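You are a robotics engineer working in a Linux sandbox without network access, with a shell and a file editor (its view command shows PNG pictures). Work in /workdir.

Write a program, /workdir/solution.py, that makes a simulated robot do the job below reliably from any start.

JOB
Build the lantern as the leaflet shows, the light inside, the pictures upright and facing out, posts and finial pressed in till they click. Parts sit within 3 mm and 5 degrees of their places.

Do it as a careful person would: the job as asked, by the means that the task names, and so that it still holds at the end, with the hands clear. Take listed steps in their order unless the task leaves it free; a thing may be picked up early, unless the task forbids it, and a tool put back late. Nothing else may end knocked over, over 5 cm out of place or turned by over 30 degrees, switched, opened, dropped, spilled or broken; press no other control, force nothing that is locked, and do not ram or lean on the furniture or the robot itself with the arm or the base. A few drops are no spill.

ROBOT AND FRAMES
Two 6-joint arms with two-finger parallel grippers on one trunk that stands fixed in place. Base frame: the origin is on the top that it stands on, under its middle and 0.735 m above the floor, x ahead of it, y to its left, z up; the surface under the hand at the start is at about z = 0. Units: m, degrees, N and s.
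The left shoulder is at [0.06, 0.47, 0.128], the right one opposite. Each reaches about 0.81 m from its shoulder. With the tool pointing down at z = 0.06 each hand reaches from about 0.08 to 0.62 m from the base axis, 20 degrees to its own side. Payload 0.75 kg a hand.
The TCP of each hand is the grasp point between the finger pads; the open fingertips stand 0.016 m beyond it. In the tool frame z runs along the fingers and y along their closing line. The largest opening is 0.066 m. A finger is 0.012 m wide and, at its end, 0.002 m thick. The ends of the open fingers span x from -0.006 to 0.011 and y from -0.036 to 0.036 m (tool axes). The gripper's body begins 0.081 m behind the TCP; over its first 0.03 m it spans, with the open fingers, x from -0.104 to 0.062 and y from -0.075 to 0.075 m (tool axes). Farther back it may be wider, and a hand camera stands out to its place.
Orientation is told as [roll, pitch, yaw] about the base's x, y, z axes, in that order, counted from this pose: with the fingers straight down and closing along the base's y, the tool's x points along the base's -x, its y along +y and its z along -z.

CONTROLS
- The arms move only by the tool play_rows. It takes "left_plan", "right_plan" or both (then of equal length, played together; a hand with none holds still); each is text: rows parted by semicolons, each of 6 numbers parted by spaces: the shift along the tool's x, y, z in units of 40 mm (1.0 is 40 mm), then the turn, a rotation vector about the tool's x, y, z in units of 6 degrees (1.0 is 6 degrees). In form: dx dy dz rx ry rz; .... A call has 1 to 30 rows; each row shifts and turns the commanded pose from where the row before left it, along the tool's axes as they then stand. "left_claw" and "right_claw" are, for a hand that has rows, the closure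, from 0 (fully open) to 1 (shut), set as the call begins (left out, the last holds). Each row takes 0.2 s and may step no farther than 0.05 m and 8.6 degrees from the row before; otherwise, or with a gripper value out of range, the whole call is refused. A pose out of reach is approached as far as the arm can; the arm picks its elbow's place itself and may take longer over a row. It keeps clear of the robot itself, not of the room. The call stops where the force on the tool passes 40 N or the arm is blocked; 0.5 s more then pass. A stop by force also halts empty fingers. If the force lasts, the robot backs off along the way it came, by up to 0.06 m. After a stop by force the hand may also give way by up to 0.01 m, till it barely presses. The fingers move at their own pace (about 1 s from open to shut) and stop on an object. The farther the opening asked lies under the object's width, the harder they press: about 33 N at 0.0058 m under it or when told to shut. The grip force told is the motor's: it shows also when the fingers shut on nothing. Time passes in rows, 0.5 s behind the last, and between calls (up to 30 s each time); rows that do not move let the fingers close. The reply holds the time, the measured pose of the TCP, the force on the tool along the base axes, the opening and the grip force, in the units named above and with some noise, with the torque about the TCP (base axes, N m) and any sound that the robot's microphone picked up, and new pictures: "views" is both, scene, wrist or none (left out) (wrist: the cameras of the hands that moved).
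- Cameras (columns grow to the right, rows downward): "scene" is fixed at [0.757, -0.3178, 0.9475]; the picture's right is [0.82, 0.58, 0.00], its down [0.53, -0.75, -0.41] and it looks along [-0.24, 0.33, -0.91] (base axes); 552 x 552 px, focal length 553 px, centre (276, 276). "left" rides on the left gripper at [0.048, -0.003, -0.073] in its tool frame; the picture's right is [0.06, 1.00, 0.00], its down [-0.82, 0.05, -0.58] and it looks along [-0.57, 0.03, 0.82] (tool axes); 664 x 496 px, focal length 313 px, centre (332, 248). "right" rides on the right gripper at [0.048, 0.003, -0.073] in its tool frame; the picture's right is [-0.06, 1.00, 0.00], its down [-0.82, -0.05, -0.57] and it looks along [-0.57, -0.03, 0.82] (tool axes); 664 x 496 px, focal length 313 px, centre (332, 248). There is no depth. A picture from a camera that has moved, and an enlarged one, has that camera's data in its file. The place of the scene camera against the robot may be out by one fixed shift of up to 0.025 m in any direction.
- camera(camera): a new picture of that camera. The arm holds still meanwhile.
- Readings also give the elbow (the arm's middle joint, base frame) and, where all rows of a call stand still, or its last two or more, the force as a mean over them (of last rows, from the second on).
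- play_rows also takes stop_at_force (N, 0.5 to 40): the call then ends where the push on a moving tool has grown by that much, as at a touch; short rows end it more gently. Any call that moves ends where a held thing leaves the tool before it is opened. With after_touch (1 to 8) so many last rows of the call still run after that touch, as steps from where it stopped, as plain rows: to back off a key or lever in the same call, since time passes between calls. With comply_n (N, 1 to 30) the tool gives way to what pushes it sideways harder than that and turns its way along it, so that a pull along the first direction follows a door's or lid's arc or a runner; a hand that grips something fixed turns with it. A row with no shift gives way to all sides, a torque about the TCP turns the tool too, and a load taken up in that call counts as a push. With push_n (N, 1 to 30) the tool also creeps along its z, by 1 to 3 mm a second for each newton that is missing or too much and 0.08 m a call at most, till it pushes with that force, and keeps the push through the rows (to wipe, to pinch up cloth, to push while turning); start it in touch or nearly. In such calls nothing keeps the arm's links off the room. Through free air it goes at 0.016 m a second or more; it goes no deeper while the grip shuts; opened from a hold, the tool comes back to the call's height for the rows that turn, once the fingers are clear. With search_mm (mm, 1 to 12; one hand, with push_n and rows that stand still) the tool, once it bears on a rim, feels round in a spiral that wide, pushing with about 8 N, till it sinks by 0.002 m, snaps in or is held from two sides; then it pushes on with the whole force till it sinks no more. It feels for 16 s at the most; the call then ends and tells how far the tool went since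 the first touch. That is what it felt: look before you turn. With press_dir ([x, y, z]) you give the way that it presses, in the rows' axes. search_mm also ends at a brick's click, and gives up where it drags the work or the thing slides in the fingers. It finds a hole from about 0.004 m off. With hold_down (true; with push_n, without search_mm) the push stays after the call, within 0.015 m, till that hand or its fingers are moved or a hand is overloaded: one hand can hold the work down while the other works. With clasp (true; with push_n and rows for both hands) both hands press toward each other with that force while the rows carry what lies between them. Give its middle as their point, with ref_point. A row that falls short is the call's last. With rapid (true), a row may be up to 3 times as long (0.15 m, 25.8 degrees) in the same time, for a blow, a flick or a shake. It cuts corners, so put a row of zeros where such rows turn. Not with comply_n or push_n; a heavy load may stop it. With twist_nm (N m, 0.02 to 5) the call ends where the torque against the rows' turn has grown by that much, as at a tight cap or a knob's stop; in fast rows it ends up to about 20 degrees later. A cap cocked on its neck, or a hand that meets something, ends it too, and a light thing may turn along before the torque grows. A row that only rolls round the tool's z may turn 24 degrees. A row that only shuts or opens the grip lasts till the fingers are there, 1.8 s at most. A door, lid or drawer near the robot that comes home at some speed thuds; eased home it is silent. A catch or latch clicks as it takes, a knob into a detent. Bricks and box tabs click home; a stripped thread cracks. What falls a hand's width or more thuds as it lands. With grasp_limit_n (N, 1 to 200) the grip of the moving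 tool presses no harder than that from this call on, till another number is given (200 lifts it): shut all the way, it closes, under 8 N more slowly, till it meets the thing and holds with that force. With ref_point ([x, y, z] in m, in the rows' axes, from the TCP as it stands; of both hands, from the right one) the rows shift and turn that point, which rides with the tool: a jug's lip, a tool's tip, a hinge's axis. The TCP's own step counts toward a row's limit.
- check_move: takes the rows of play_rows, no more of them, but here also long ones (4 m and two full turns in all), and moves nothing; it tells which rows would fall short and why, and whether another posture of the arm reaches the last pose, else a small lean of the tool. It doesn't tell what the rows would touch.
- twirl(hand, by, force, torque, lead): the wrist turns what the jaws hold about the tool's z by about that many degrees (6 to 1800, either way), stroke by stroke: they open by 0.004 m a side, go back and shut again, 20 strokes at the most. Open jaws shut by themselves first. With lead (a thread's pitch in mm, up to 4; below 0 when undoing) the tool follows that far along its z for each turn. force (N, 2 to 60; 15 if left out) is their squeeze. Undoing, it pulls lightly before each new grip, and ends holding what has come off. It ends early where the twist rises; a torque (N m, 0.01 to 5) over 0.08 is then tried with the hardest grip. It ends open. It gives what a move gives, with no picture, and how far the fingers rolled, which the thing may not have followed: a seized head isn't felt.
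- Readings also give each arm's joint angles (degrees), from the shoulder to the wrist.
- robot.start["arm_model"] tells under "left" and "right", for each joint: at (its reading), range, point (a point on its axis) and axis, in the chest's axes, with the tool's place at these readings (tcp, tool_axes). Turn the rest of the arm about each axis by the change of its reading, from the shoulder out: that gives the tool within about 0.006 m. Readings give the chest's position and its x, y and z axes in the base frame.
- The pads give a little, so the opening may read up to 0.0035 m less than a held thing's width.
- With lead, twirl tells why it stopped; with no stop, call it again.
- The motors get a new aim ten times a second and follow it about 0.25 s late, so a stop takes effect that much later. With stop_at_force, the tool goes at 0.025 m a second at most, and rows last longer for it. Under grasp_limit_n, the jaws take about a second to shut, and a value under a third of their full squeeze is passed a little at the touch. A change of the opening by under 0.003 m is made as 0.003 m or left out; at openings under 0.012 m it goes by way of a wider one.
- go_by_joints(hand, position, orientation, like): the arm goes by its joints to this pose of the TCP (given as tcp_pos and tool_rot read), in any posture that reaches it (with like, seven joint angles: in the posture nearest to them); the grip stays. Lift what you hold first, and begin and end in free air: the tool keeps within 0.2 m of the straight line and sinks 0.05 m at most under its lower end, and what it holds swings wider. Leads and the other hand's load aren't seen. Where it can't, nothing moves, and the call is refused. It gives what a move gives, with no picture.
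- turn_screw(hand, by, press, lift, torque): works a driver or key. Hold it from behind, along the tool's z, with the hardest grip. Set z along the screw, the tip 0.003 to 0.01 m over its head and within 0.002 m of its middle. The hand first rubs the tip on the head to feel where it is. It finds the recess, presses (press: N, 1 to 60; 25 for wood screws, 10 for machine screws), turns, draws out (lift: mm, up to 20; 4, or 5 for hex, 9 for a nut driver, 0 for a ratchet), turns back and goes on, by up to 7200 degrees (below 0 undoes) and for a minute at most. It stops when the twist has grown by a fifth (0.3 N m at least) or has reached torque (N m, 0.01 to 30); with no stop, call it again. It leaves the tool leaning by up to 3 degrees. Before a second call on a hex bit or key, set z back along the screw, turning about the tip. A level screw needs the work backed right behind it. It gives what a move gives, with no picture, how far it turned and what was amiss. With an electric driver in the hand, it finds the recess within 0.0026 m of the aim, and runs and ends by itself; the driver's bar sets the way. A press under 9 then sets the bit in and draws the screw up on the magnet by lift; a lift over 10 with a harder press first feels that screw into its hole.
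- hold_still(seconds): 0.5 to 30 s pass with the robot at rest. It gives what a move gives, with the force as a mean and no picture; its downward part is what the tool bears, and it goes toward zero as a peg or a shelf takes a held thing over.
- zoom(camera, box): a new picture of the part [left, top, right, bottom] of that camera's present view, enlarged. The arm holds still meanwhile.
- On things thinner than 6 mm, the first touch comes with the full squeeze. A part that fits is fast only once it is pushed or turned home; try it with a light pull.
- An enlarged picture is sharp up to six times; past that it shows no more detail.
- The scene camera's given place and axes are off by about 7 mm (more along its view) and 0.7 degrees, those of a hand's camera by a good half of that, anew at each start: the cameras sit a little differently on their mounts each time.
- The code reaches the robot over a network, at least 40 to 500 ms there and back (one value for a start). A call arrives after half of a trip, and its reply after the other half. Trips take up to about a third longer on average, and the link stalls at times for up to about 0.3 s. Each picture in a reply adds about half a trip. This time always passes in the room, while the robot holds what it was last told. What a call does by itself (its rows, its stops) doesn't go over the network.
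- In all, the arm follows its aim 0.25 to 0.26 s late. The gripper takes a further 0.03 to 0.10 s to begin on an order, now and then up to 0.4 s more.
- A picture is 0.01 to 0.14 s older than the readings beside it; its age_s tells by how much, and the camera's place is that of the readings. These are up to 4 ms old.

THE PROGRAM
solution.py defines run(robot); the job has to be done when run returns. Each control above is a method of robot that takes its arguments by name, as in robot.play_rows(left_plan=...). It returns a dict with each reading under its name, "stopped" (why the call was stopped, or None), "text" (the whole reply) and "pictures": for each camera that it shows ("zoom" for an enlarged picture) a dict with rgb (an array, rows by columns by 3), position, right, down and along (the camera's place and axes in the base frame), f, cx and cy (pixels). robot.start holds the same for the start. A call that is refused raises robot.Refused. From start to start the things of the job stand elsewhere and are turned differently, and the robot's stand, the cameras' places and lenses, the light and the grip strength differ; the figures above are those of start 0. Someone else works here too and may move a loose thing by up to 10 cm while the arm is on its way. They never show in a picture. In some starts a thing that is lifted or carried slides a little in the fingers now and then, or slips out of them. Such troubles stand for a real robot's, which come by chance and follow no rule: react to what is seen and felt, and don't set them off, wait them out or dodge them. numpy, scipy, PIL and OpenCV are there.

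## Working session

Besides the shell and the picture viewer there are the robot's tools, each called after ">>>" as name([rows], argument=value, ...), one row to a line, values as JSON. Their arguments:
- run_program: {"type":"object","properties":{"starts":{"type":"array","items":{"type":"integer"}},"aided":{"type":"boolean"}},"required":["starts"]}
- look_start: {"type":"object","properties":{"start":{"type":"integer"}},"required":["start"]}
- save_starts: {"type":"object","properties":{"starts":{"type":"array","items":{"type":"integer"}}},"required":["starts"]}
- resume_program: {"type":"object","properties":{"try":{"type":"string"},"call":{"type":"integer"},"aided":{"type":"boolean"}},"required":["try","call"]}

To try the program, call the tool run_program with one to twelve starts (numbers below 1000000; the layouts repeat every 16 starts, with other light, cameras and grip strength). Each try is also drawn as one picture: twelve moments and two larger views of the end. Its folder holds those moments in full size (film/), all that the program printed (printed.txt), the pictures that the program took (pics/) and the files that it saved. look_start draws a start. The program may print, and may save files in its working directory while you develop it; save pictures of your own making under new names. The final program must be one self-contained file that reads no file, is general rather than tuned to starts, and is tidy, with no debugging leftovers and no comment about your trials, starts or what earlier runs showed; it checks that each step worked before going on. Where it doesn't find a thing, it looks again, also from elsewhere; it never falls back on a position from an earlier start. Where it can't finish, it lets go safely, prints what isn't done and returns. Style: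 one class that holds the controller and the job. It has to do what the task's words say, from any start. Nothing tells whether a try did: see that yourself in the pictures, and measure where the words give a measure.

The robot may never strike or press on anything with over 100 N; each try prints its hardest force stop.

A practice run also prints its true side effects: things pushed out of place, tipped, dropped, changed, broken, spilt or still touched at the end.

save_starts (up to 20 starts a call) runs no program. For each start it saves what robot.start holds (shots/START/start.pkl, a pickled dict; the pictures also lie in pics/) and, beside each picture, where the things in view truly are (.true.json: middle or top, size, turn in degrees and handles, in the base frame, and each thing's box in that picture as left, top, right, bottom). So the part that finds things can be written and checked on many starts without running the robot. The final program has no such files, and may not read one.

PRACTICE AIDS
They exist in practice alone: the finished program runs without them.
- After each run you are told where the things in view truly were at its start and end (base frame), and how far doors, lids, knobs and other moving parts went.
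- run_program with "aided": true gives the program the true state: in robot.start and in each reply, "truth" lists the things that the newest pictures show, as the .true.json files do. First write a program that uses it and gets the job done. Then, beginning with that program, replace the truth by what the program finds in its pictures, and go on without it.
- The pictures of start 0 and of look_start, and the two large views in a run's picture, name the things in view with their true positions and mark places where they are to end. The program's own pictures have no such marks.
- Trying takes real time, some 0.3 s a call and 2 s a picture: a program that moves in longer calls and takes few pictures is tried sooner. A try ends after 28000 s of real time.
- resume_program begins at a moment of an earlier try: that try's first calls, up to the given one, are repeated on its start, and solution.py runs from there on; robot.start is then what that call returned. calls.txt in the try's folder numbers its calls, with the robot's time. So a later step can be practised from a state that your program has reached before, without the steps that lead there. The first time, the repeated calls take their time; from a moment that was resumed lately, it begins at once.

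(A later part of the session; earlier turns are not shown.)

```bash
cd /workdir && cat src/a_head.py src/b_mesh.py src/c_parts.py
```

```text
"""Builds the lantern kit with two soft arms.

Every part has a small solid model. Fitting the edges of these models to the pictures tells
where the parts and the hands truly are; the arms are then steered by what is left to go.
"""
import contextlib
import itertools
from operator import attrgetter, itemgetter
from types import SimpleNamespace

import cv2
import numpy as np
from scipy import ndimage
from scipy.linalg import block_diag
from scipy.sparse.csgraph import dijkstra
from scipy.spatial.distance import cdist
from scipy.spatial.transform import Rotation

MM = 0.001
DEG = np.pi / 180
HANDS = ("left", "right")
X, Y, Z = np.eye(3)
DOWN = np.diag([-1.0, 1.0, -1.0])
FIRST, COST = itemgetter(0), attrgetter("cost")


# ---------------------------------------------------------------- poses

def unit(v):
    return np.asarray(v, float) / max(np.linalg.norm(v), 1e-12)


def turn(vector):
    """Rotation matrix of a rotation vector."""
    return cv2.Rodrigues(np.asarray(vector, float))[0]


def turn_vector(rot):
    return Rotation.from_matrix(rot).as_rotvec()


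def about_z(a):
    c, s = np.cos(a), np.sin(a)
    return np.array([[c, -s, 0], [s, c, 0], [0, 0, 1]])


def about_y(a):
    c, s = np.cos(a), np.sin(a)
    return np.array([[c, 0, s], [0, 1, 0], [-s, 0, c]])


def pose(place=(0, 0, 0), rot=None):
    out = np.eye(4)
    out[:3, 3] = place
    if rot is not None:
        out[:3, :3] = rot
    return out


def inverse(a):
    return pose(-a[:3, :3].T @ a[:3, 3], a[:3, :3].T)


def apply(a, points):
    return np.asarray(points, float) @ a[:3, :3].T + a[:3, 3]


def shifted(a, shift):
    return pose(a[:3, 3] + shift, a[:3, :3])


def nudged(a, step):
    """The pose shifted by step[:3] and turned about its own origin by step[3:]."""
    return pose(a[:3, 3] + step[:3], turn(step[3:]) @ a[:3, :3])


def step_between(a, b):
    return np.r_[b[:3, 3] - a[:3, 3], turn_vector(b[:3, :3] @ a[:3, :3].T)]


def spread(mm, deg):
    """Covariance of a pose from its uncertainties in mm and degrees."""
    return np.diag(np.r_[np.broadcast_to(mm, 3) * MM, np.broadcast_to(deg, 3) * DEG] ** 2)


def node(name, at, mesh=None, parent=None, **more):
    """A frame in the world, with the solid that it carries; `at` is its pose in the parent."""
    return SimpleNamespace(name=name, at=at, mesh=mesh, parent=parent, **more)


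def world(item):
    return item.at if item.parent is None else world(item.parent) @ item.at


def rides_on(item, other):
    return item is not None and (item is other or rides_on(item.parent, other))


# ---------------------------------------------------------------- solid models (mm)

GREEN, HOLE, WHITE, GREY, BLACK, BOARD, WOOD, GOLD, OTHER = range(9)


def ring(points, z, at=(0, 0)):
    points = np.asarray(points, float)
    return np.c_[points + at, np.full(len(points), float(z))]


def circle(radius, sides=24):
    angle = np.arange(sides) * 2 * np.pi / sides
    return radius * np.c_[np.cos(angle), np.sin(angle)]


def oblong(half_x, half_y=None, corner=0.0):
    half = np.array([half_x, half_x if half_y is None else half_y])
    signs = np.array([(1, 1), (-1, 1), (-1, -1), (1, -1)])
    if not corner:
        return signs * half
    arc = circle(corner, 16)
    return np.array([signs[k] * (half - corner) + arc[(4 * k + i) % 16]
                     for k in range(4) for i in range(5)])


def walls(rings, tone):
    """Faces between rings; rising rings face outward, sinking ones line a pit."""
    return [(tone, [np.array([a[i - 1], a[i], b[i], b[i - 1]])])
            for a, b in zip(rings, rings[1:]) for i in range(len(a))]


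def solid(rings, tone, pits=()):
    top = [rings[-1]] + [pit[0] for pit in pits]
    return walls(rings, tone) + [(tone, top), (tone, [rings[0][::-1]])]


def pit(rings, tone):
    """A chamfered mouth in green, then a shaft with a floor."""
    return walls(rings[:2], GREEN) + walls(rings[1:], tone) + [(tone, [rings[-1]])]


def lathe(profile, tone, sides=24, pits=()):
    return solid([ring(circle(r, sides), z) for r, z in profile], tone, pits)


def block(low, high, tone):
    low, high = np.array(low, float), np.array(high, float)
    outline = oblong(*(high - low)[:2] / 2)
    return solid([ring(outline, z, (low + high)[:2] / 2) for z in (low[2], high[2])], tone)


def mesh_of(faces):
    """Indexes the faces' corners and finds each edge with the faces on its two sides."""
    index, corners, loops, normals, sides = {}, [], [], [], {}
    for number, (_, face) in enumerate(faces):
        loops.append([])
        for loop in face:
            ids = []
            for point in loop:
                key = tuple(np.round(point, 4))
                if key not in index:
                    index[key] = len(corners)
                    corners.append(point)
                ids.append(index[key])
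            loops[-1].append(np.array(ids))
            for a, b in zip(ids, ids[1:] + ids[:1]):
                if a != b:
                    sides.setdefault((min(a, b), max(a, b)), []).append(number)
        normals.append(unit(np.cross(face[0], np.roll(face[0], -1, axis=0)).sum(axis=0)))
    corners, normals = np.array(corners) * MM, np.array(normals)
    pairs = np.array([(f[0], f[-1]) for f in sides.values()])
    bend = (normals[pairs[:, 0]] * normals[pairs[:, 1]]).sum(axis=1)
    return SimpleNamespace(
        corners=corners, loops=loops, normals=normals, tones=np.array([f[0] for f in faces]),
        anchors=corners[[loop[0][0] for loop in loops]], edges=np.array(list(sides)), pairs=pairs,
        sharp=(bend < np.cos(33 * DEG)) | (pairs[:, 0] == pairs[:, 1]))




# ---------------------------------------------------------------- the kit (mm)

PITCH, POST_BODY, PANEL_SIZE, ROOF_TOP = 38.0, 80.0, (3.1, 67.2, 79.0), 37.3
CORNERS = oblong(PITCH)
ALL_ROUND, QUARTER_ROUND = range(0, 360, 30), range(0, 90, 30)


def kind(faces, boxes, **more):
    """A solid to look for, with boxes (low, high, corner radius) to keep clear of.

    A loose part also has: the tone and area of its patch in a picture, the share of its outline that a good fit
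    finds, its middle and radius, the ways it can rest (tilt, height of the middle, yaws), the width at which it
    is gripped, how many turns about its axis are alike, and how deep it enters its seat. One that clicks has the
    push (N) that a grip on its sides can give, and the height of a ledge on which the fingertips can bear instead.
    """
    boxes = np.array([np.r_[np.add(low, high) / 2, np.subtract(high, low) / 2, corner] for low, high, corner in boxes])
    return dict(mesh=mesh_of(faces), boxes=boxes * MM, **more)


def column(half, low, high, corner=0.0):
    return (-half, -half, low), (half, half, high), corner


def board_kind():
    wood = solid([ring(oblong(149.8, 299.5), z) for z in (-11, -3.5)], WOOD)
    return kind(wood + [(BOARD, [ring(oblong(146.5, 297), 0)])], [((-150, -300, -11), (150, 300, 0), 0)])


def base_kind():
    sockets = [[ring(oblong(h), z, at) for h, z in ((5.38, 0), (4.17, -1.6), (4.17, -11))] for at in CORNERS]
    recess = [ring(circle(r, 32), z) for r, z in ((24, 0), (22.5, -1.3), (22.5, -10))]
    body = [ring(oblong(h, corner=c), z) for h, c, z in ((52, 6, -18), (52, 6, -10.01), (50, 4, -10), (50, 4, 0))]
    faces = solid(body, GREEN, sockets + [recess]) + pit(recess, GREEN)
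    return kind(faces + [face for socket in sockets for face in pit(socket, HOLE)], [column(52, -18, 0, 6)],
                tone=GREEN, area=0.011, good=0.85, middle=Z * 20 * MM, radius=0.09, rests=[(0, 38, ALL_ROUND)])


def post_kind():
    def section(half):
        side = np.array([(8, -half), (4, -half), (4, half), (8, half), (8, 8)])
        return np.vstack([side @ turn(Z * k * np.pi / 2)[:2, :2].T for k in range(4)])

    body = solid([ring(section(h), z) for h, z in ((1.85, 0), (1.85, POST_BODY - 3.1), (3.35, POST_BODY))], GREEN)
    pin = lathe([(3.1, POST_BODY), (3.1, POST_BODY + 5), (1.5, POST_BODY + 7)], GREEN, 16)
    tenon = solid([ring(oblong(h), z) for h, z in ((2.8, -9), (4, -7.5), (4, 0))], GREEN)
    return kind(body + pin + tenon, [column(8, 0, POST_BODY), column(3.5, -9, POST_BODY + 7)],
                tone=GREEN, area=0.0016, good=0.76, middle=Z * 40 * MM, radius=0.05,
                rests=[(90, 8, ALL_ROUND), (80, 14, ALL_ROUND), (100, 14, ALL_ROUND), (0, 49, QUARTER_ROUND)],
                width=0.016, turns=4, entry=0.009, push=36, ledge=POST_BODY)


def roof_kind():
    holes = [[ring(circle(3.6, 12), z, at) for z in (5, 0)] for at in CORNERS]
    plate = solid([ring(oblong(52, corner=6), z) for z in (0, 5)], GREEN, holes)
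    cap = solid([ring(oblong(31), 5), ring(oblong(14), 22)], GREEN)
    bore = [ring(circle(r, 16), ROOF_TOP - depth) for r, depth in ((5, 0), (4.1, 1.3), (4.1, 11))]
    neck = lathe([(12, 22), (12, ROOF_TOP)], GREEN, pits=[bore])
    faces = plate + cap + neck + pit(bore, HOLE) + [face for hole in holes for face in walls(hole, HOLE)]
    return kind(faces, [column(52, 0, 5, 6), column(27, 5, 12), column(21, 12, 17), column(15, 17, 22),
                        column(12, 22, ROOF_TOP, 12)],
                tone=GREEN, area=0.011, good=0.85, middle=Z * 10 * MM, radius=0.075, rests=[(0, 10, QUARTER_ROUND)],
                width=0.024, turns=4, entry=0.007)


def puck_kind():
    faces = lathe([(22, 0), (22, 22.4)], WHITE, 32) + lathe([(9.1, 22.4), (7.8, 28), (4.6, 32)], GOLD, 16)
    return kind(faces, [column(22, 0, 22.4, 22), column(9, 22.4, 34, 9)],
                tone=GOLD, area=2.5e-4, good=0.8, middle=Z * 28 * MM, radius=0.03,
                rests=[(0, 28, (0,)), (22, 31, ALL_ROUND[::2]), (90, 22, ALL_ROUND)],
                width=0.044, turns=48, entry=0.01)


def finial_kind():
    profile = [(2.6, -9), (3.9, -7.5), (3.9, 0), (9, 0), (9, 10), (7, 13), (4, 13.2), (6.7, 15.6),
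               (7.8, 19.6), (6, 24.6), (1, 27)]
    return kind(lathe(profile, GOLD, 16), [column(4, -9, 0, 4), column(9, 0, 13, 9), column(7.5, 13, 26, 7.5)],
                tone=GOLD, area=4e-4, good=0.78, middle=Z * 10 * MM, radius=0.02,
                rests=[(92, 9, ALL_ROUND), (70, 11, ALL_ROUND), (112, 11, ALL_ROUND)],
                width=0.018, turns=48, entry=0.009, push=20, ledge=13)


def block_kind(size, tone, corner=0.0):
    x, y, z = size
    return kind(solid([ring(oblong(x / 2, y / 2, corner), level) for level in (0, z)], tone),
                [((-x / 2, -y / 2, 0), (x / 2, y / 2, z), corner)])


def panel_kind():
    return block_kind(PANEL_SIZE, WHITE) | dict(
        tone=WHITE, area=0.005, good=0.9, middle=Z * 40 * MM, radius=0.05, rests=[(50, 27, ALL_ROUND)],
        width=0.003, turns=1, entry=0.08)


KINDS = dict(board=board_kind(), base=base_kind(), post=post_kind(), roof=roof_kind(), puck=puck_kind(),
             finial=finial_kind(), panel=panel_kind(),
             holder=block_kind((24, 24, 11), GREY, 2), rack=block_kind((10.2, 75, 14), BLACK),
             leaflet=kind(block((-4, -205, 0), (0, 205, 310), WHITE), [((-50, -212, 0), (4, 212, 315), 0)]))

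# Places on the board, from the middle of its top.
POST_HOLDERS = [(x, y) for y in (-125, -195) for x in (7, 85)]
PANEL_RACKS = [(x, y) for y in (128.1, 230.3) for x in (0, 85)]
FINIAL_HOLDER = (-95, 130)
BOARD_TOP = 11 * MM


def thing(name, at, parent=None):
    return node(name, at, parent=parent, tracked=True, masks=True, cov=spread(0.3, 0.3), home=at,
                lost=False, studied=True, clicked=False, seated=False, **KINDS[name])


def doubt(part, mm, deg):
    """Covariance of a part's pose, in its parent's axes. The base stands flat, and round parts are not spun."""
    axis = np.r_[0, 0, 0, part.at[:3, 2]]
    keep = np.eye(6) - 0.99 * np.outer(axis, axis) * (part.name in ("puck", "finial"))
    if part.name == "base":
        keep = np.diag((1, 1, 0.005, 0.005, 0.005, 1))
    return keep @ spread(mm, deg) @ keep


# ---------------------------------------------------------------- the gripper (mm, tool frame)

PINCH = np.array([3.5, 0, 12]) * MM
WIDEST, OPENING, RELEASE = 0.066, 0.016, 0.012
BACK, LIFT, HOVER, SLIDE = 0.04, 0.035, 0.024, 0.03
HEADROOM = 0.04
PLAIN, DETOUR = 7, 2.5
# How far (mm, degrees) a part may be off, in the order tried: in the fingers, where it lies, in a rack, in its seat.
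SLIDES = [((1, 0.4, 1), (1, 2, 1)), ((5, 0.4, 5), (1, 10, 5)), ((5, 1, 5), (12, 20, 12))]
STRAYS = [(1.5, 2), (4, 6), (8, 12)]
LEANS = [((0.5, 1.5, 0.5), (0.5, 3, 1)), ((1.5, 3, 1), (1, 8, 2))]
SEATINGS = [((0.7, 0.7, 2), 1.5), ((2, 2, 5), 4)]
JOLT = 2, 2
TRIES, DARING = 8, 6 * MM
CLICKING = ("post", "finial")
# Depth of a panel's leading corner in its groove (mm), its shift toward the other post (mm), and its slant (degrees).
PANEL_ENTRY = [(-4, 1.2, 5), (-2, 1.2, 5), (0, 1.2, 5), (1.5, 1, 5), (3, 0, 5), (4, -1, 5), (5.5, -1.8, 5),
               (7, -2.2, 5), (9, -2.2, 4), (11, -1.8, 3), (13, -1, 2)]


def pinch(point, bearing, tilt, roll=0):
    """The tool's pose on a part when it pinches a point; a positive tilt has the camera on top."""
    rot = about_z(bearing * DEG) @ turn(X * roll * DEG) @ about_y(tilt * DEG) @ DOWN
    return pose(np.multiply(point, MM) - rot @ PINCH, rot)


def leaning(tilt):
    return (tilt / 50) ** 2 + np.clip(-tilt / 30, 0, 1)


def over_ledge(height, tilt):
    """The pinch on a part's axis that has the lowest corner of the fingertips just over a ledge."""
    return pinch((0, 0, height + 1.5 + 4 * np.cos(tilt * DEG) + 5 * np.sin(abs(tilt) * DEG)), 0, tilt)


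# (dislike, tool pose on the part)
GRIPS = dict(
    puck=[(leaning(tilt) + abs(roll) / 4, pinch((0, 0, 19), 0, tilt, roll))
          for tilt in range(-65, 66, 5) for roll in (0, -12, 12)]
    + [(leaning(tilt) + 7, pinch((0, 0, 23), bearing, tilt, roll))
       for tilt in range(-60, 61, 2) if abs(tilt) > 30 for bearing in (0, 2.5, 5) for roll in (-9, 9)],
    post=[(leaning(tilt), pinch((0, 0, 66), 0, tilt)) for tilt in range(-120, 121, 10)],
    roof=[(leaning(tilt), pinch((0, 0, 31), bearing, tilt))
          for tilt in range(-50, 51, 10) for bearing in range(0, 90, 15)],
    finial=[(leaning(tilt) / 2, pinch((0, 0, 9), 0, tilt)) for tilt in range(-140, 141, 10)]
    + [(leaning(tilt) / 2 + abs(roll) / 6, pinch((0, 0, 5), 0, tilt, roll))
       for tilt in range(-150, 151, 10) for roll in (-30, -15, 15, 30)],
    panel=[((slant / 70) ** 2 + abs(y) / 60 + 0.3 * (side * (square + slant) < 0),
            pinch((0, y, z), 90 * side, side * (square + slant)))
           for y, z, square in ((0, 69, 0), (20, 69, 15), (-20, 69, -15), (24, 42, 90), (-24, 42, -90), (0, 10, 180))
           for slant in range(-75, 76, 15) for side in (1, -1)])


def finger_section(back):
    """Low x, high x, inner y and outer y of a finger that far back from its tip."""
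    x0, x1 = -1.35 - 0.372 * min(back, 68), 8.65 + 0.198 * min(back, 68) + np.interp(back, (28, 42, 70), (0, 8, 3))
    return x0, x1, min(0.104 * back, 7), min(1.1 + 0.446 * back, 26)


def finger_mesh(side, backs):
    rings = []
    for back in backs:
        x0, x1, y0, y1 = finger_section(back)
        rings.append(ring([(x1, y1 * side), (x0, y1 * side), (x0, y0 * side), (x1, y0 * side)][::side], 16 - back))
    return mesh_of(solid(rings, BLACK))


def finger_balls():
    balls = []
    for back in (1, 4, 8, 13, 19, 26, 34, 43, 53, 64, 77, 90):
        x0, x1, y0, y1 = finger_section(back)
        radius = (y1 - y0) / 2 + 0.3
        balls += [(x, (y0 + y1) / 2, 16 - back, radius) for x in np.linspace(x0 + radius, x1 - radius, 3)]
    return np.array(balls) * MM


FINGER_BALLS = finger_balls()
PALM_BALLS = MM * np.array(
    [(x, y, -92, 13) for x in (-10, 10) for y in np.linspace(-54, 54, 7)]
    + [(x, y, z, 7) for x in (-16, 0, 16) for y in (-69, 69) for z in (-87, -98)]
    + [(x, y, z, 16) for x, z in ((-96, -111), (-78, -119)) for y in (-9, 9)]
    + [(51, 0, -79, 13), (34, 0, -88, 10), (-55, 0, -122, 16), (-32, 0, -122, 20),
       (0, 0, -125, 30), (0, 0, -160, 31), (0, 0, -200, 38)])
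PALM = mesh_of(block((-23, -75, -104), (23, 75, -81), BLACK) + block((-110, -22, -134), (-45, 22, -96), BLACK)
               + block((-45, -25, -225), (28, 25, -104), BLACK))
LENS = mesh_of(block((30, -9, -90), (62, 9, -69), BLACK))
FOREARM = mesh_of(block((-30, -30, -20), (30, 30, 300), BLACK))


def finger_pair(gap):
    finger = FINGER_BALLS + (0, gap / 2, 0, 0)
    return finger, finger * (1, -1, 1, 1)


def hand_balls(gap):
    """Balls (x, y, z, radius) that fill the gripper."""
    return np.vstack([*finger_pair(gap), PALM_BALLS])


def part_balls(part):
    """Points on the edges of a part's boxes, as balls without a radius."""
    points = []
    for box in part.boxes:
        half = box[3:6] - 0.3 * box[6] * (X + Y)
        steps = [np.linspace(-h, h, 2 + int(h / 0.012)) for h in half]
        points += [(*(box[:3] + p), 0) for p in itertools.product(*steps) if np.isclose(np.abs(p), half).sum() > 1]
    return np.array(points)


def placed(at, balls):
    return np.c_[apply(at, balls[:, :3]), balls[:, 3]]


def boxes_of(things):
    """The things' boxes in the world: axes, middles, half sizes and corner radii."""
    rows = [(world(t)[:3, :3], apply(world(t), box[:3]), box[3:6], box[6]) for t in things for box in t.boxes]
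    return [np.array(v) for v in zip(*rows)]


def gaps(balls, boxes, table=True):
    """How far each ball is from the nearest box or the table."""
    axes, middles, halves, corners = boxes
    local = balls[:, :3] @ np.hstack(axes) - np.einsum("bi,bij->bj", middles, axes).ravel()
    beyond = np.abs(local.reshape(len(balls), -1, 3)) - halves
    x, y, z = beyond[..., 0] + corners, beyond[..., 1] + corners, beyond[..., 2]
    flat = np.hypot(np.maximum(x, 0), np.maximum(y, 0)) + np.minimum(np.maximum(x, y), 0) - corners
    apart = np.hypot(np.maximum(flat, 0), np.maximum(z, 0)) + np.minimum(np.maximum(flat, z), 0)
    return np.minimum(apart.min(axis=1), balls[:, 2] if table else np.inf) - balls[:, 3]


def gap_between(a, b):
    return (cdist(a[:, :3], b[:, :3]) - a[:, 3:] - b[:, 3]).min()
```

```bash
cd /workdir && cat src/d_vision.py
```

```text
# ---------------------------------------------------------------- fitting models to pictures

NEAR = 0.01
# A thing is there if this share of its outline is found; with fewer edge samples than HIDDEN it cannot be told.
FOUND, HIDDEN = 0.55, 12
#                 green hole white grey black board wood gold other
BRIGHTNESS = np.array([3, 0, 7, 6, 1, 3, 5, 4, 3])


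def hues(rgb):
    """How green, golden and wood-coloured each colour is, from 0 to 1."""
    r, g, b = rgb[..., 0], rgb[..., 1], rgb[..., 2]
    green = np.clip(((g - np.maximum(r, b)) / (g + 12) - 0.08) / 0.1, 0, 1)
    warm = (r - b) / (r + 12)
    return green, np.clip((warm - 0.5) / 0.14, 0, 1), np.clip((warm - 0.24) / 0.1, 0, 1)


def view_of(picture, camera):
    rgb = cv2.GaussianBlur(picture["rgb"].astype(np.float32), (0, 0), 0.8)
    return SimpleNamespace(camera=camera, rgb=rgb, f=picture["f"], size=rgb.shape[1::-1],
                           centre=np.array([picture["cx"], picture["cy"]]) - 0.5)


def pixels(view, local):
    return view.centre + view.f * local[..., :2] / np.maximum(local[..., 2:], NEAR / 2)


def project(view, points):
    return pixels(view, apply(inverse(world(view.camera)), points))


def frustum(view):
    """Planes (a, b, c, d) in the camera's frame that are positive inside the picture."""
    (cx, cy), (w, h), f = view.centre, view.size, view.f
    return np.array([(0, 0, 1, -NEAR), (f, 0, cx + 2, 0), (-f, 0, w + 1 - cx, 0),
                     (0, f, cy + 2, 0), (0, -f, h + 1 - cy, 0)])


def clipped(loop, planes):
    for plane in planes:
        level = loop @ plane[:3] + plane[3]
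        if len(loop) == 0 or level.min() >= 0:
            continue
        kept = []
        for i in range(len(loop)):
            if (level[i - 1] < 0) != (level[i] < 0):
                kept.append(loop[i - 1] + (loop[i] - loop[i - 1]) * level[i - 1] / (level[i - 1] - level[i]))
            if level[i] >= 0:
                kept.append(loop[i])
        loop = np.array(kept).reshape(-1, 3)
    return loop


def render(view, bodies):
    """Which face of which body each pixel shows. The last face stands for the background."""
    w, h = view.size
    nearness = np.zeros((h, w), np.float32)
    shown = np.full((h, w), -1, np.int32)
    us = ((np.arange(w) - view.centre[0]) / view.f).astype(np.float32)
    vs = ((np.arange(h) - view.centre[1]) / view.f).astype(np.float32)[:, None]
    eye, bounds = inverse(world(view.camera)), frustum(view)
    table, seen = [], []
    for number, body in enumerate(bodies):
        mesh, at = body.mesh, eye @ world(body)
        corners = apply(at, mesh.corners)
        outside = corners @ bounds[:, :3].T + bounds[:, 3] < 0
        if outside.all(axis=0).any():
            continue
        normals = mesh.normals @ at[:3, :3].T
        offsets = (normals * apply(at, mesh.anchors)).sum(axis=1)
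        seen.append((number, corners, offsets < 0))
        spots, astray = pixels(view, corners), outside.any(axis=1)
        for face in np.flatnonzero(offsets < -1e-6):
            ids = mesh.loops[face]
            if astray[ids[0]].any():
                if outside[ids[0]].all(axis=0).any():
                    continue
                loops = [pixels(view, clipped(corners[i], bounds)) for i in ids]
                loops = [loop for loop in loops if len(loop) > 2]
                if not loops:
                    continue
            else:
                loops = [spots[i] for i in ids]
            x0, y0 = np.maximum(loops[0].min(axis=0), 0).astype(int)
            x1, y1 = np.minimum(loops[0].max(axis=0) + 2, (w, h)).astype(int)
            if x1 <= x0 or y1 <= y0:
                continue
            mask = np.zeros((y1 - y0, x1 - x0), np.uint8)
            cv2.fillPoly(mask, [((loop - (x0, y0)) * 16).astype(np.int32) for loop in loops], 1, shift=4)
            plane = (normals[face] / offsets[face]).astype(np.float32)
            near = plane[0] * us[x0:x1] + plane[2] + plane[1] * vs[y0:y1]
            near = np.minimum(near, 1 / max(corners[ids[0], 2].min(), NEAR))
            front = (mask > 0) & (near > nearness[y0:y1, x0:x1])
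            nearness[y0:y1, x0:x1][front] = near[front]
            shown[y0:y1, x0:x1][front] = len(table)
            table.append((number, mesh.tones[face], *plane))
    table = np.array(table + [(-1, OTHER, 0, 0, 1e-3)])
    return SimpleNamespace(face=shown, body=table[:, 0].astype(int), tone=table[:, 1].astype(int),
                           plane=table[:, 2:], seen=seen)


def edge_samples(view, bodies, gap=7):
    """Points on the model edges that should show, with the tones on their two sides."""
    drawn, bounds, parts = render(view, bodies), frustum(view), []
    for number, corners, front in drawn.seen:
        mesh = bodies[number].mesh
        if not bodies[number].tracked:
            continue
        facing = front[mesh.pairs].sum(axis=1)
        ids = np.flatnonzero((facing == 1) | ((facing == 2) & mesh.sharp))
        a, b = corners[mesh.edges[ids, 0]], corners[mesh.edges[ids, 1]]
        la, lb = (c @ bounds[:, :3].T + bounds[:, 3] for c in (a, b))
        cut = la / np.where(la == lb, 1, la - lb)
        t0, t1 = np.where(la < 0, cut, 0).max(axis=1), np.where(lb < 0, cut, 1).min(axis=1)
        inside = (t1 > t0) & ~((la < 0) & (lb < 0)).any(axis=1)
        ids, a, b, t0, t1 = (v[inside] for v in (ids, a, b, t0, t1))
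        first, last = a + (b - a) * t0[:, None], a + (b - a) * t1[:, None]
        run = pixels(view, last) - pixels(view, first)
        length = np.linalg.norm(run, axis=1)
        count = np.where(length > 1.5, np.clip(np.round(length / gap), 1, 40), 0).astype(int)
        of = np.repeat(np.arange(len(ids)), count)
        share = (np.arange(len(of)) - np.repeat(np.cumsum(count) - count, count) + 0.5) / count[of]
        share = share * first[of, 2] / (share * first[of, 2] + (1 - share) * last[of, 2])
        parts.append((np.full(len(of), number), ids[of], t0[of] + share * (t1 - t0)[of],
                      first[of] + share[:, None] * (last - first)[of],
                      run[of][:, ::-1] * (1, -1) / length[of, None], np.minimum(length / gap, 1)[of]))
    if not parts:
        return None
    body, edge, share, local, normal, weight = (np.concatenate(v) for v in zip(*parts))
    spot = pixels(view, local)
    keep = ((spot > 4) & (spot < np.array(view.size) - 5)).all(axis=1)

    def face_at(offset):
        u, v = np.clip(np.round(spot + offset * normal), 0, np.array(view.size) - 1).astype(int).T
        return drawn.face[v, u]

    faces = np.c_[face_at(-2), face_at(2)]
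    owner, tone, planes = drawn.body[faces], drawn.tone[faces], drawn.plane[faces]
    depth = local[:, 2:] / np.maximum((planes * local[:, None]).sum(axis=2), 1e-6)
    own = owner == body[:, None]
    ahead = local[:, 2:] - depth
    keep &= own.any(axis=1) & (ahead < np.where(own, 4 * MM, 1.5 * MM)).all(axis=1)
    keep &= (own & (np.abs(ahead) < 4 * MM)).any(axis=1)
    bend = (planes[:, 0] * planes[:, 1]).sum(axis=1) / np.linalg.norm(planes, axis=2).prod(axis=1)
    alike = tone[:, 0] == tone[:, 1]
    keep &= ~alike | (bend < 0.85) | (np.abs(ahead).max(axis=1) > 5 * MM)
    keep &= ~(alike & np.isin(tone[:, 0], (HOLE, BLACK, GOLD, WOOD)))
    masked = np.array([not b.tracked and b.masks for b in bodies] + [False])
    for offset in (-7, 7):
        near = face_at(offset)
        keep &= ~(masked[drawn.body[near]] & ((drawn.plane[near] * local).sum(axis=1) > 1))
    if not keep.any():
        return None
    point = apply(world(view.camera), local)
    for number in np.unique(body):
        point[body == number] = apply(inverse(world(bodies[number])), point[body == number])
    return SimpleNamespace(view=view, bodies=bodies, body=body[keep], edge=edge[keep], share=share[keep],
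                           point=point[keep], spot=spot[keep], normal=normal[keep], tone=tone[keep],
                           weight=(weight * np.where(alike, 0.4, 1))[keep], scale=view.f / local[keep, 2])


def scan(found, reach):
    """Scores, along each sample's normal, how much the picture looks like its edge."""
    steps = np.arange(-reach - 3, reach + 4, dtype=np.float32)
    along = found.normal[:, ::-1] * (1, -1)
    colour = 0
    for side in (-1.5, 0, 1.5):
        grid = ((found.spot + side * along)[:, None] + steps[:, None] * found.normal[:, None]).astype(np.float32)
        colour = colour + cv2.remap(found.view.rgb, grid[..., 0], grid[..., 1], cv2.INTER_LINEAR,
                                    borderMode=cv2.BORDER_REPLICATE) / 3
    slope = np.linalg.norm(colour[:, 2:] - colour[:, :-2], axis=2)
    low, mid, high = slope[:, 1:-3], slope[:, 2:-2], slope[:, 3:-1]
    peak = (mid >= low) & (mid > high)
    found.offset = steps[3:-3] + np.where(peak, (high - low) / np.maximum(2 * (2 * mid - low - high), 1e-6), 0)
    green, gold, wood = hues(colour)
    light, plain = colour.mean(axis=2), (1 - green) * (1 - wood)
    dark = np.clip((75 - light) / 25, 0, 1)
    match = np.stack([np.maximum(green, np.clip((22 - light) / 10, 0, 1)), np.clip((110 - light) / 25, 0, 1),
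                      np.maximum(plain, 0.5 * (1 - green) * (1 - gold)), plain,
                      np.maximum(plain * np.clip((125 - light) / 25, 0, 1), dark * (1 - green)), plain,
                      np.maximum(wood * (1 - 0.6 * gold), 0.3 * plain), np.maximum(gold, 0.5 * wood), 1 + 0 * plain])
    rows = np.arange(len(light))
    (a, b), before, after = found.tone.T, slice(None, -6), slice(6, None)
    score = peak * mid / (mid + 0.12 * light[:, 3:-3] + 4) * (mid > 3.5)
    score = score * match[a, rows, before] * match[b, rows, after]
    for this, other, part in ((a, b, before), (b, a, after)):
        vague = (this == OTHER) & np.isin(other, (GREEN, GOLD))
        score[vague] *= 1 - 0.8 * match[other, rows, part][vague]
    rise = (BRIGHTNESS[b] - BRIGHTNESS[a]) * ((found.tone != OTHER).all(axis=1) | (found.tone == BLACK).any(axis=1))
    coloured = np.isin(found.tone, (GREEN, GOLD, WOOD)).any(axis=1) & ~(found.tone == HOLE).any(axis=1)
    wrong = (light[:, after] - light[:, before]) * rise[:, None] < 0
    penalty = np.where(coloured, 1, np.where((found.tone == WHITE).any(axis=1), 0.5, 0.1))
    found.score = (score * np.where(wrong, penalty[:, None], 1)).astype(np.float32)
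    return found


def linearised(found, free):
    """How far each sample has moved along its normal, and how the free frames would move it."""
    view, points = found.view, np.empty_like(found.point)
    signs = np.zeros((len(points), len(free)))
    for number in np.unique(found.body):
        body, mine = found.bodies[number], found.body == number
        points[mine] = apply(world(body), found.point[mine])
        signs[mine] = [int(rides_on(body, item)) - int(rides_on(view.camera, item)) for item in free]
    camera = world(view.camera)
    local = apply(inverse(camera), points)
    moved = ((pixels(view, local) - found.spot) * found.normal).sum(axis=1)
    pull = np.c_[found.normal, -(found.normal * local[:, :2]).sum(axis=1) / local[:, 2]]
    pull = (pull * view.f / local[:, 2:]) @ camera[:3, :3].T
    columns = []
    for k, item in enumerate(free):
        axes = np.eye(3) if item.parent is None else world(item.parent)[:3, :3]
        lever = np.cross(points - world(item)[:3, 3], pull)
        columns.append(signs[:, k:k + 1] * np.c_[pull @ axes, lever @ axes])
    return moved, np.hstack(columns)


def coarse(views, bodies, item, cov, seed=0, most=110):
    """Searches the uncertain range of one frame for the pose at which most edges agree."""
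    root, dice, tables = np.linalg.cholesky(cov), np.random.default_rng(seed), []
    for view in views:
        found = edge_samples(view, bodies, gap=10)
        if found is None:
            continue
        rates = linearised(found, [item])[1] @ root
        sway = np.linalg.norm(rates, axis=1)
        use = (sway > 1e-6) & ((found.tone[:, 0] != found.tone[:, 1]) | (found.tone[:, 0] == WHITE))
        if use.any():
            reach = int(np.clip(3 * np.percentile(sway[use], 90), 8, most))
            score = np.pad(scan(found, reach).score[use], ((0, 0), (most - reach + 12,) * 2))
            tables.append((rates[use], score * found.weight[use, None], np.maximum(found.scale[use] * MM / 4, 1)))
    if not tables:
        return
    rates, score, coarseness = (np.concatenate(v) for v in zip(*tables))
    pick = dice.permutation(len(rates))[:500]
    rates, score = rates[pick].astype(np.float32), score[pick]
    sway, rows = np.sqrt((rates ** 2).sum(axis=1).mean()), np.arange(len(pick))[:, None]
    best, size, count = np.zeros((1, 6)), 1.3, 4000
    while True:
        blur = max(1.5, 0.22 * sway * size)
        soft = np.zeros_like(score)
        for width, share in ((blur * 1.6, 0.35), (blur, 0.35), (blur * 0.5, 0.3)):
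            soft += share * ndimage.maximum_filter1d(score, 2 * int(width) + 1, axis=1)
        tries = np.vstack([best, best[dice.integers(len(best), size=count)] + size * dice.normal(size=(count, 6))])
        columns = np.clip(rates @ tries.T.astype(np.float32) + most + 12.5, 0, score.shape[1] - 1).astype(np.int16)
        merit = soft[rows, columns].sum(axis=0)
        merit = merit / max(merit.max(), 1e-6) - 0.003 * (tries ** 2).sum(axis=1)
        best = tries[np.argsort(-merit)[:25]]
        if blur <= 1.5:
            break
        size, count = size * 0.5, 2000
    item.at = nudged(item.at, root @ best[0])


def fit(views, bodies, priors, reaches=(12, 6)):
    """Moves the frames in priors, a list of (frame, expected pose, covariance), onto the pictures."""
    free = [item for item, _, _ in priors]
    stiff = np.zeros((6 * len(free),) * 2)
    for k, (_, _, cov) in enumerate(priors):
        stiff[6 * k:6 * k + 6, 6 * k:6 * k + 6] = np.linalg.inv(cov)
    normal, scans = stiff, []
    for reach in reaches:
        scans = [scan(s, reach + 2) for s in (edge_samples(view, bodies) for view in views) if s is not None]
        for width in np.geomspace(reach / 2, max(1.0, reach / 6), 6):
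            normal = stiff.copy()
            pull = stiff @ np.concatenate([step_between(item.at, mean) for item, mean, _ in priors])
            for found in scans:
                moved, rates = linearised(found, free)
                slack = np.hypot(width, 0.15 * MM * found.scale)
                miss = found.offset - moved[:, None]
                merit = found.score / (1 + (miss / slack[:, None]) ** 2) ** 2
                rows, best = np.arange(len(miss)), merit.argmax(axis=1)
                found.miss, found.merit = miss[rows, best], merit[rows, best]
                close = np.abs(found.miss) < np.hypot(1.6, 0.45 * MM * found.scale)
                found.hit = close & (found.score[rows, best] > 0.12)
                weight = found.weight * found.merit / (1 + (0.3 * MM * found.scale) ** 2)
                normal += rates.T @ (rates * weight[:, None])
                pull += rates.T @ (weight * found.miss)
            for item, step in zip(free, np.linalg.solve(normal, pull).reshape(-1, 6)):
                item.at = nudged(item.at, step)
    return SimpleNamespace(scans=scans, free=free, cov=np.linalg.inv(normal))


def support(result, wanted, view=None):
    """The share of the wanted bodies' outline that the pictures bear out, and its length."""
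    hits = total = 0.0
    for found in result.scans:
        if view is None or found.view is view:
            mine = np.array([any(b is w for w in wanted) for b in found.bodies])[found.body]
            mine &= found.tone[:, 0] != found.tone[:, 1]
            hits += found.weight[mine & found.hit].sum()
            total += found.weight[mine].sum()
    return hits / max(total, 1e-6), total


def evidence(share, length):
    """About the log odds that something is where a fit has it, from its support."""
    return 0.4 * length * (share - FOUND)


def glance(views, bodies, item, wanted):
    """The support for the wanted bodies about where they are; nothing is moved."""
    expected = item.at
    result = fit(views, bodies, [(item, expected, spread(1, 1))])
    item.at = expected
    return support(result, wanted)


def widening(cov):
    return [cov, 3 * cov, 6 * cov]


def lock_on(views, bodies, item, wanted, ranges, enough=0.8):
    """Searches ever wider ranges, given as covariances, for one frame till the views bear the wanted bodies out."""
    expected, tries = item.at, []
    for (level, cov), afresh in itertools.product(enumerate(ranges), (True, False)):
        item.at = expected if afresh else max(tries, key=FIRST)[2]
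        coarse(views, bodies, item, cov if afresh else cov / 2, seed=len(tries))
        share, length = support(fit(views, bodies, [(item, expected, 2 * cov)], (8,)), wanted)
        off = step_between(expected, item.at)
        tries.append((evidence(share, length) - 2 * level - off @ np.linalg.solve(cov, off) / 2, share, item.at, cov))
        if share > enough and length > 15:
            break
    _, share, item.at, item.cov = max(tries, key=FIRST)
    return share
```

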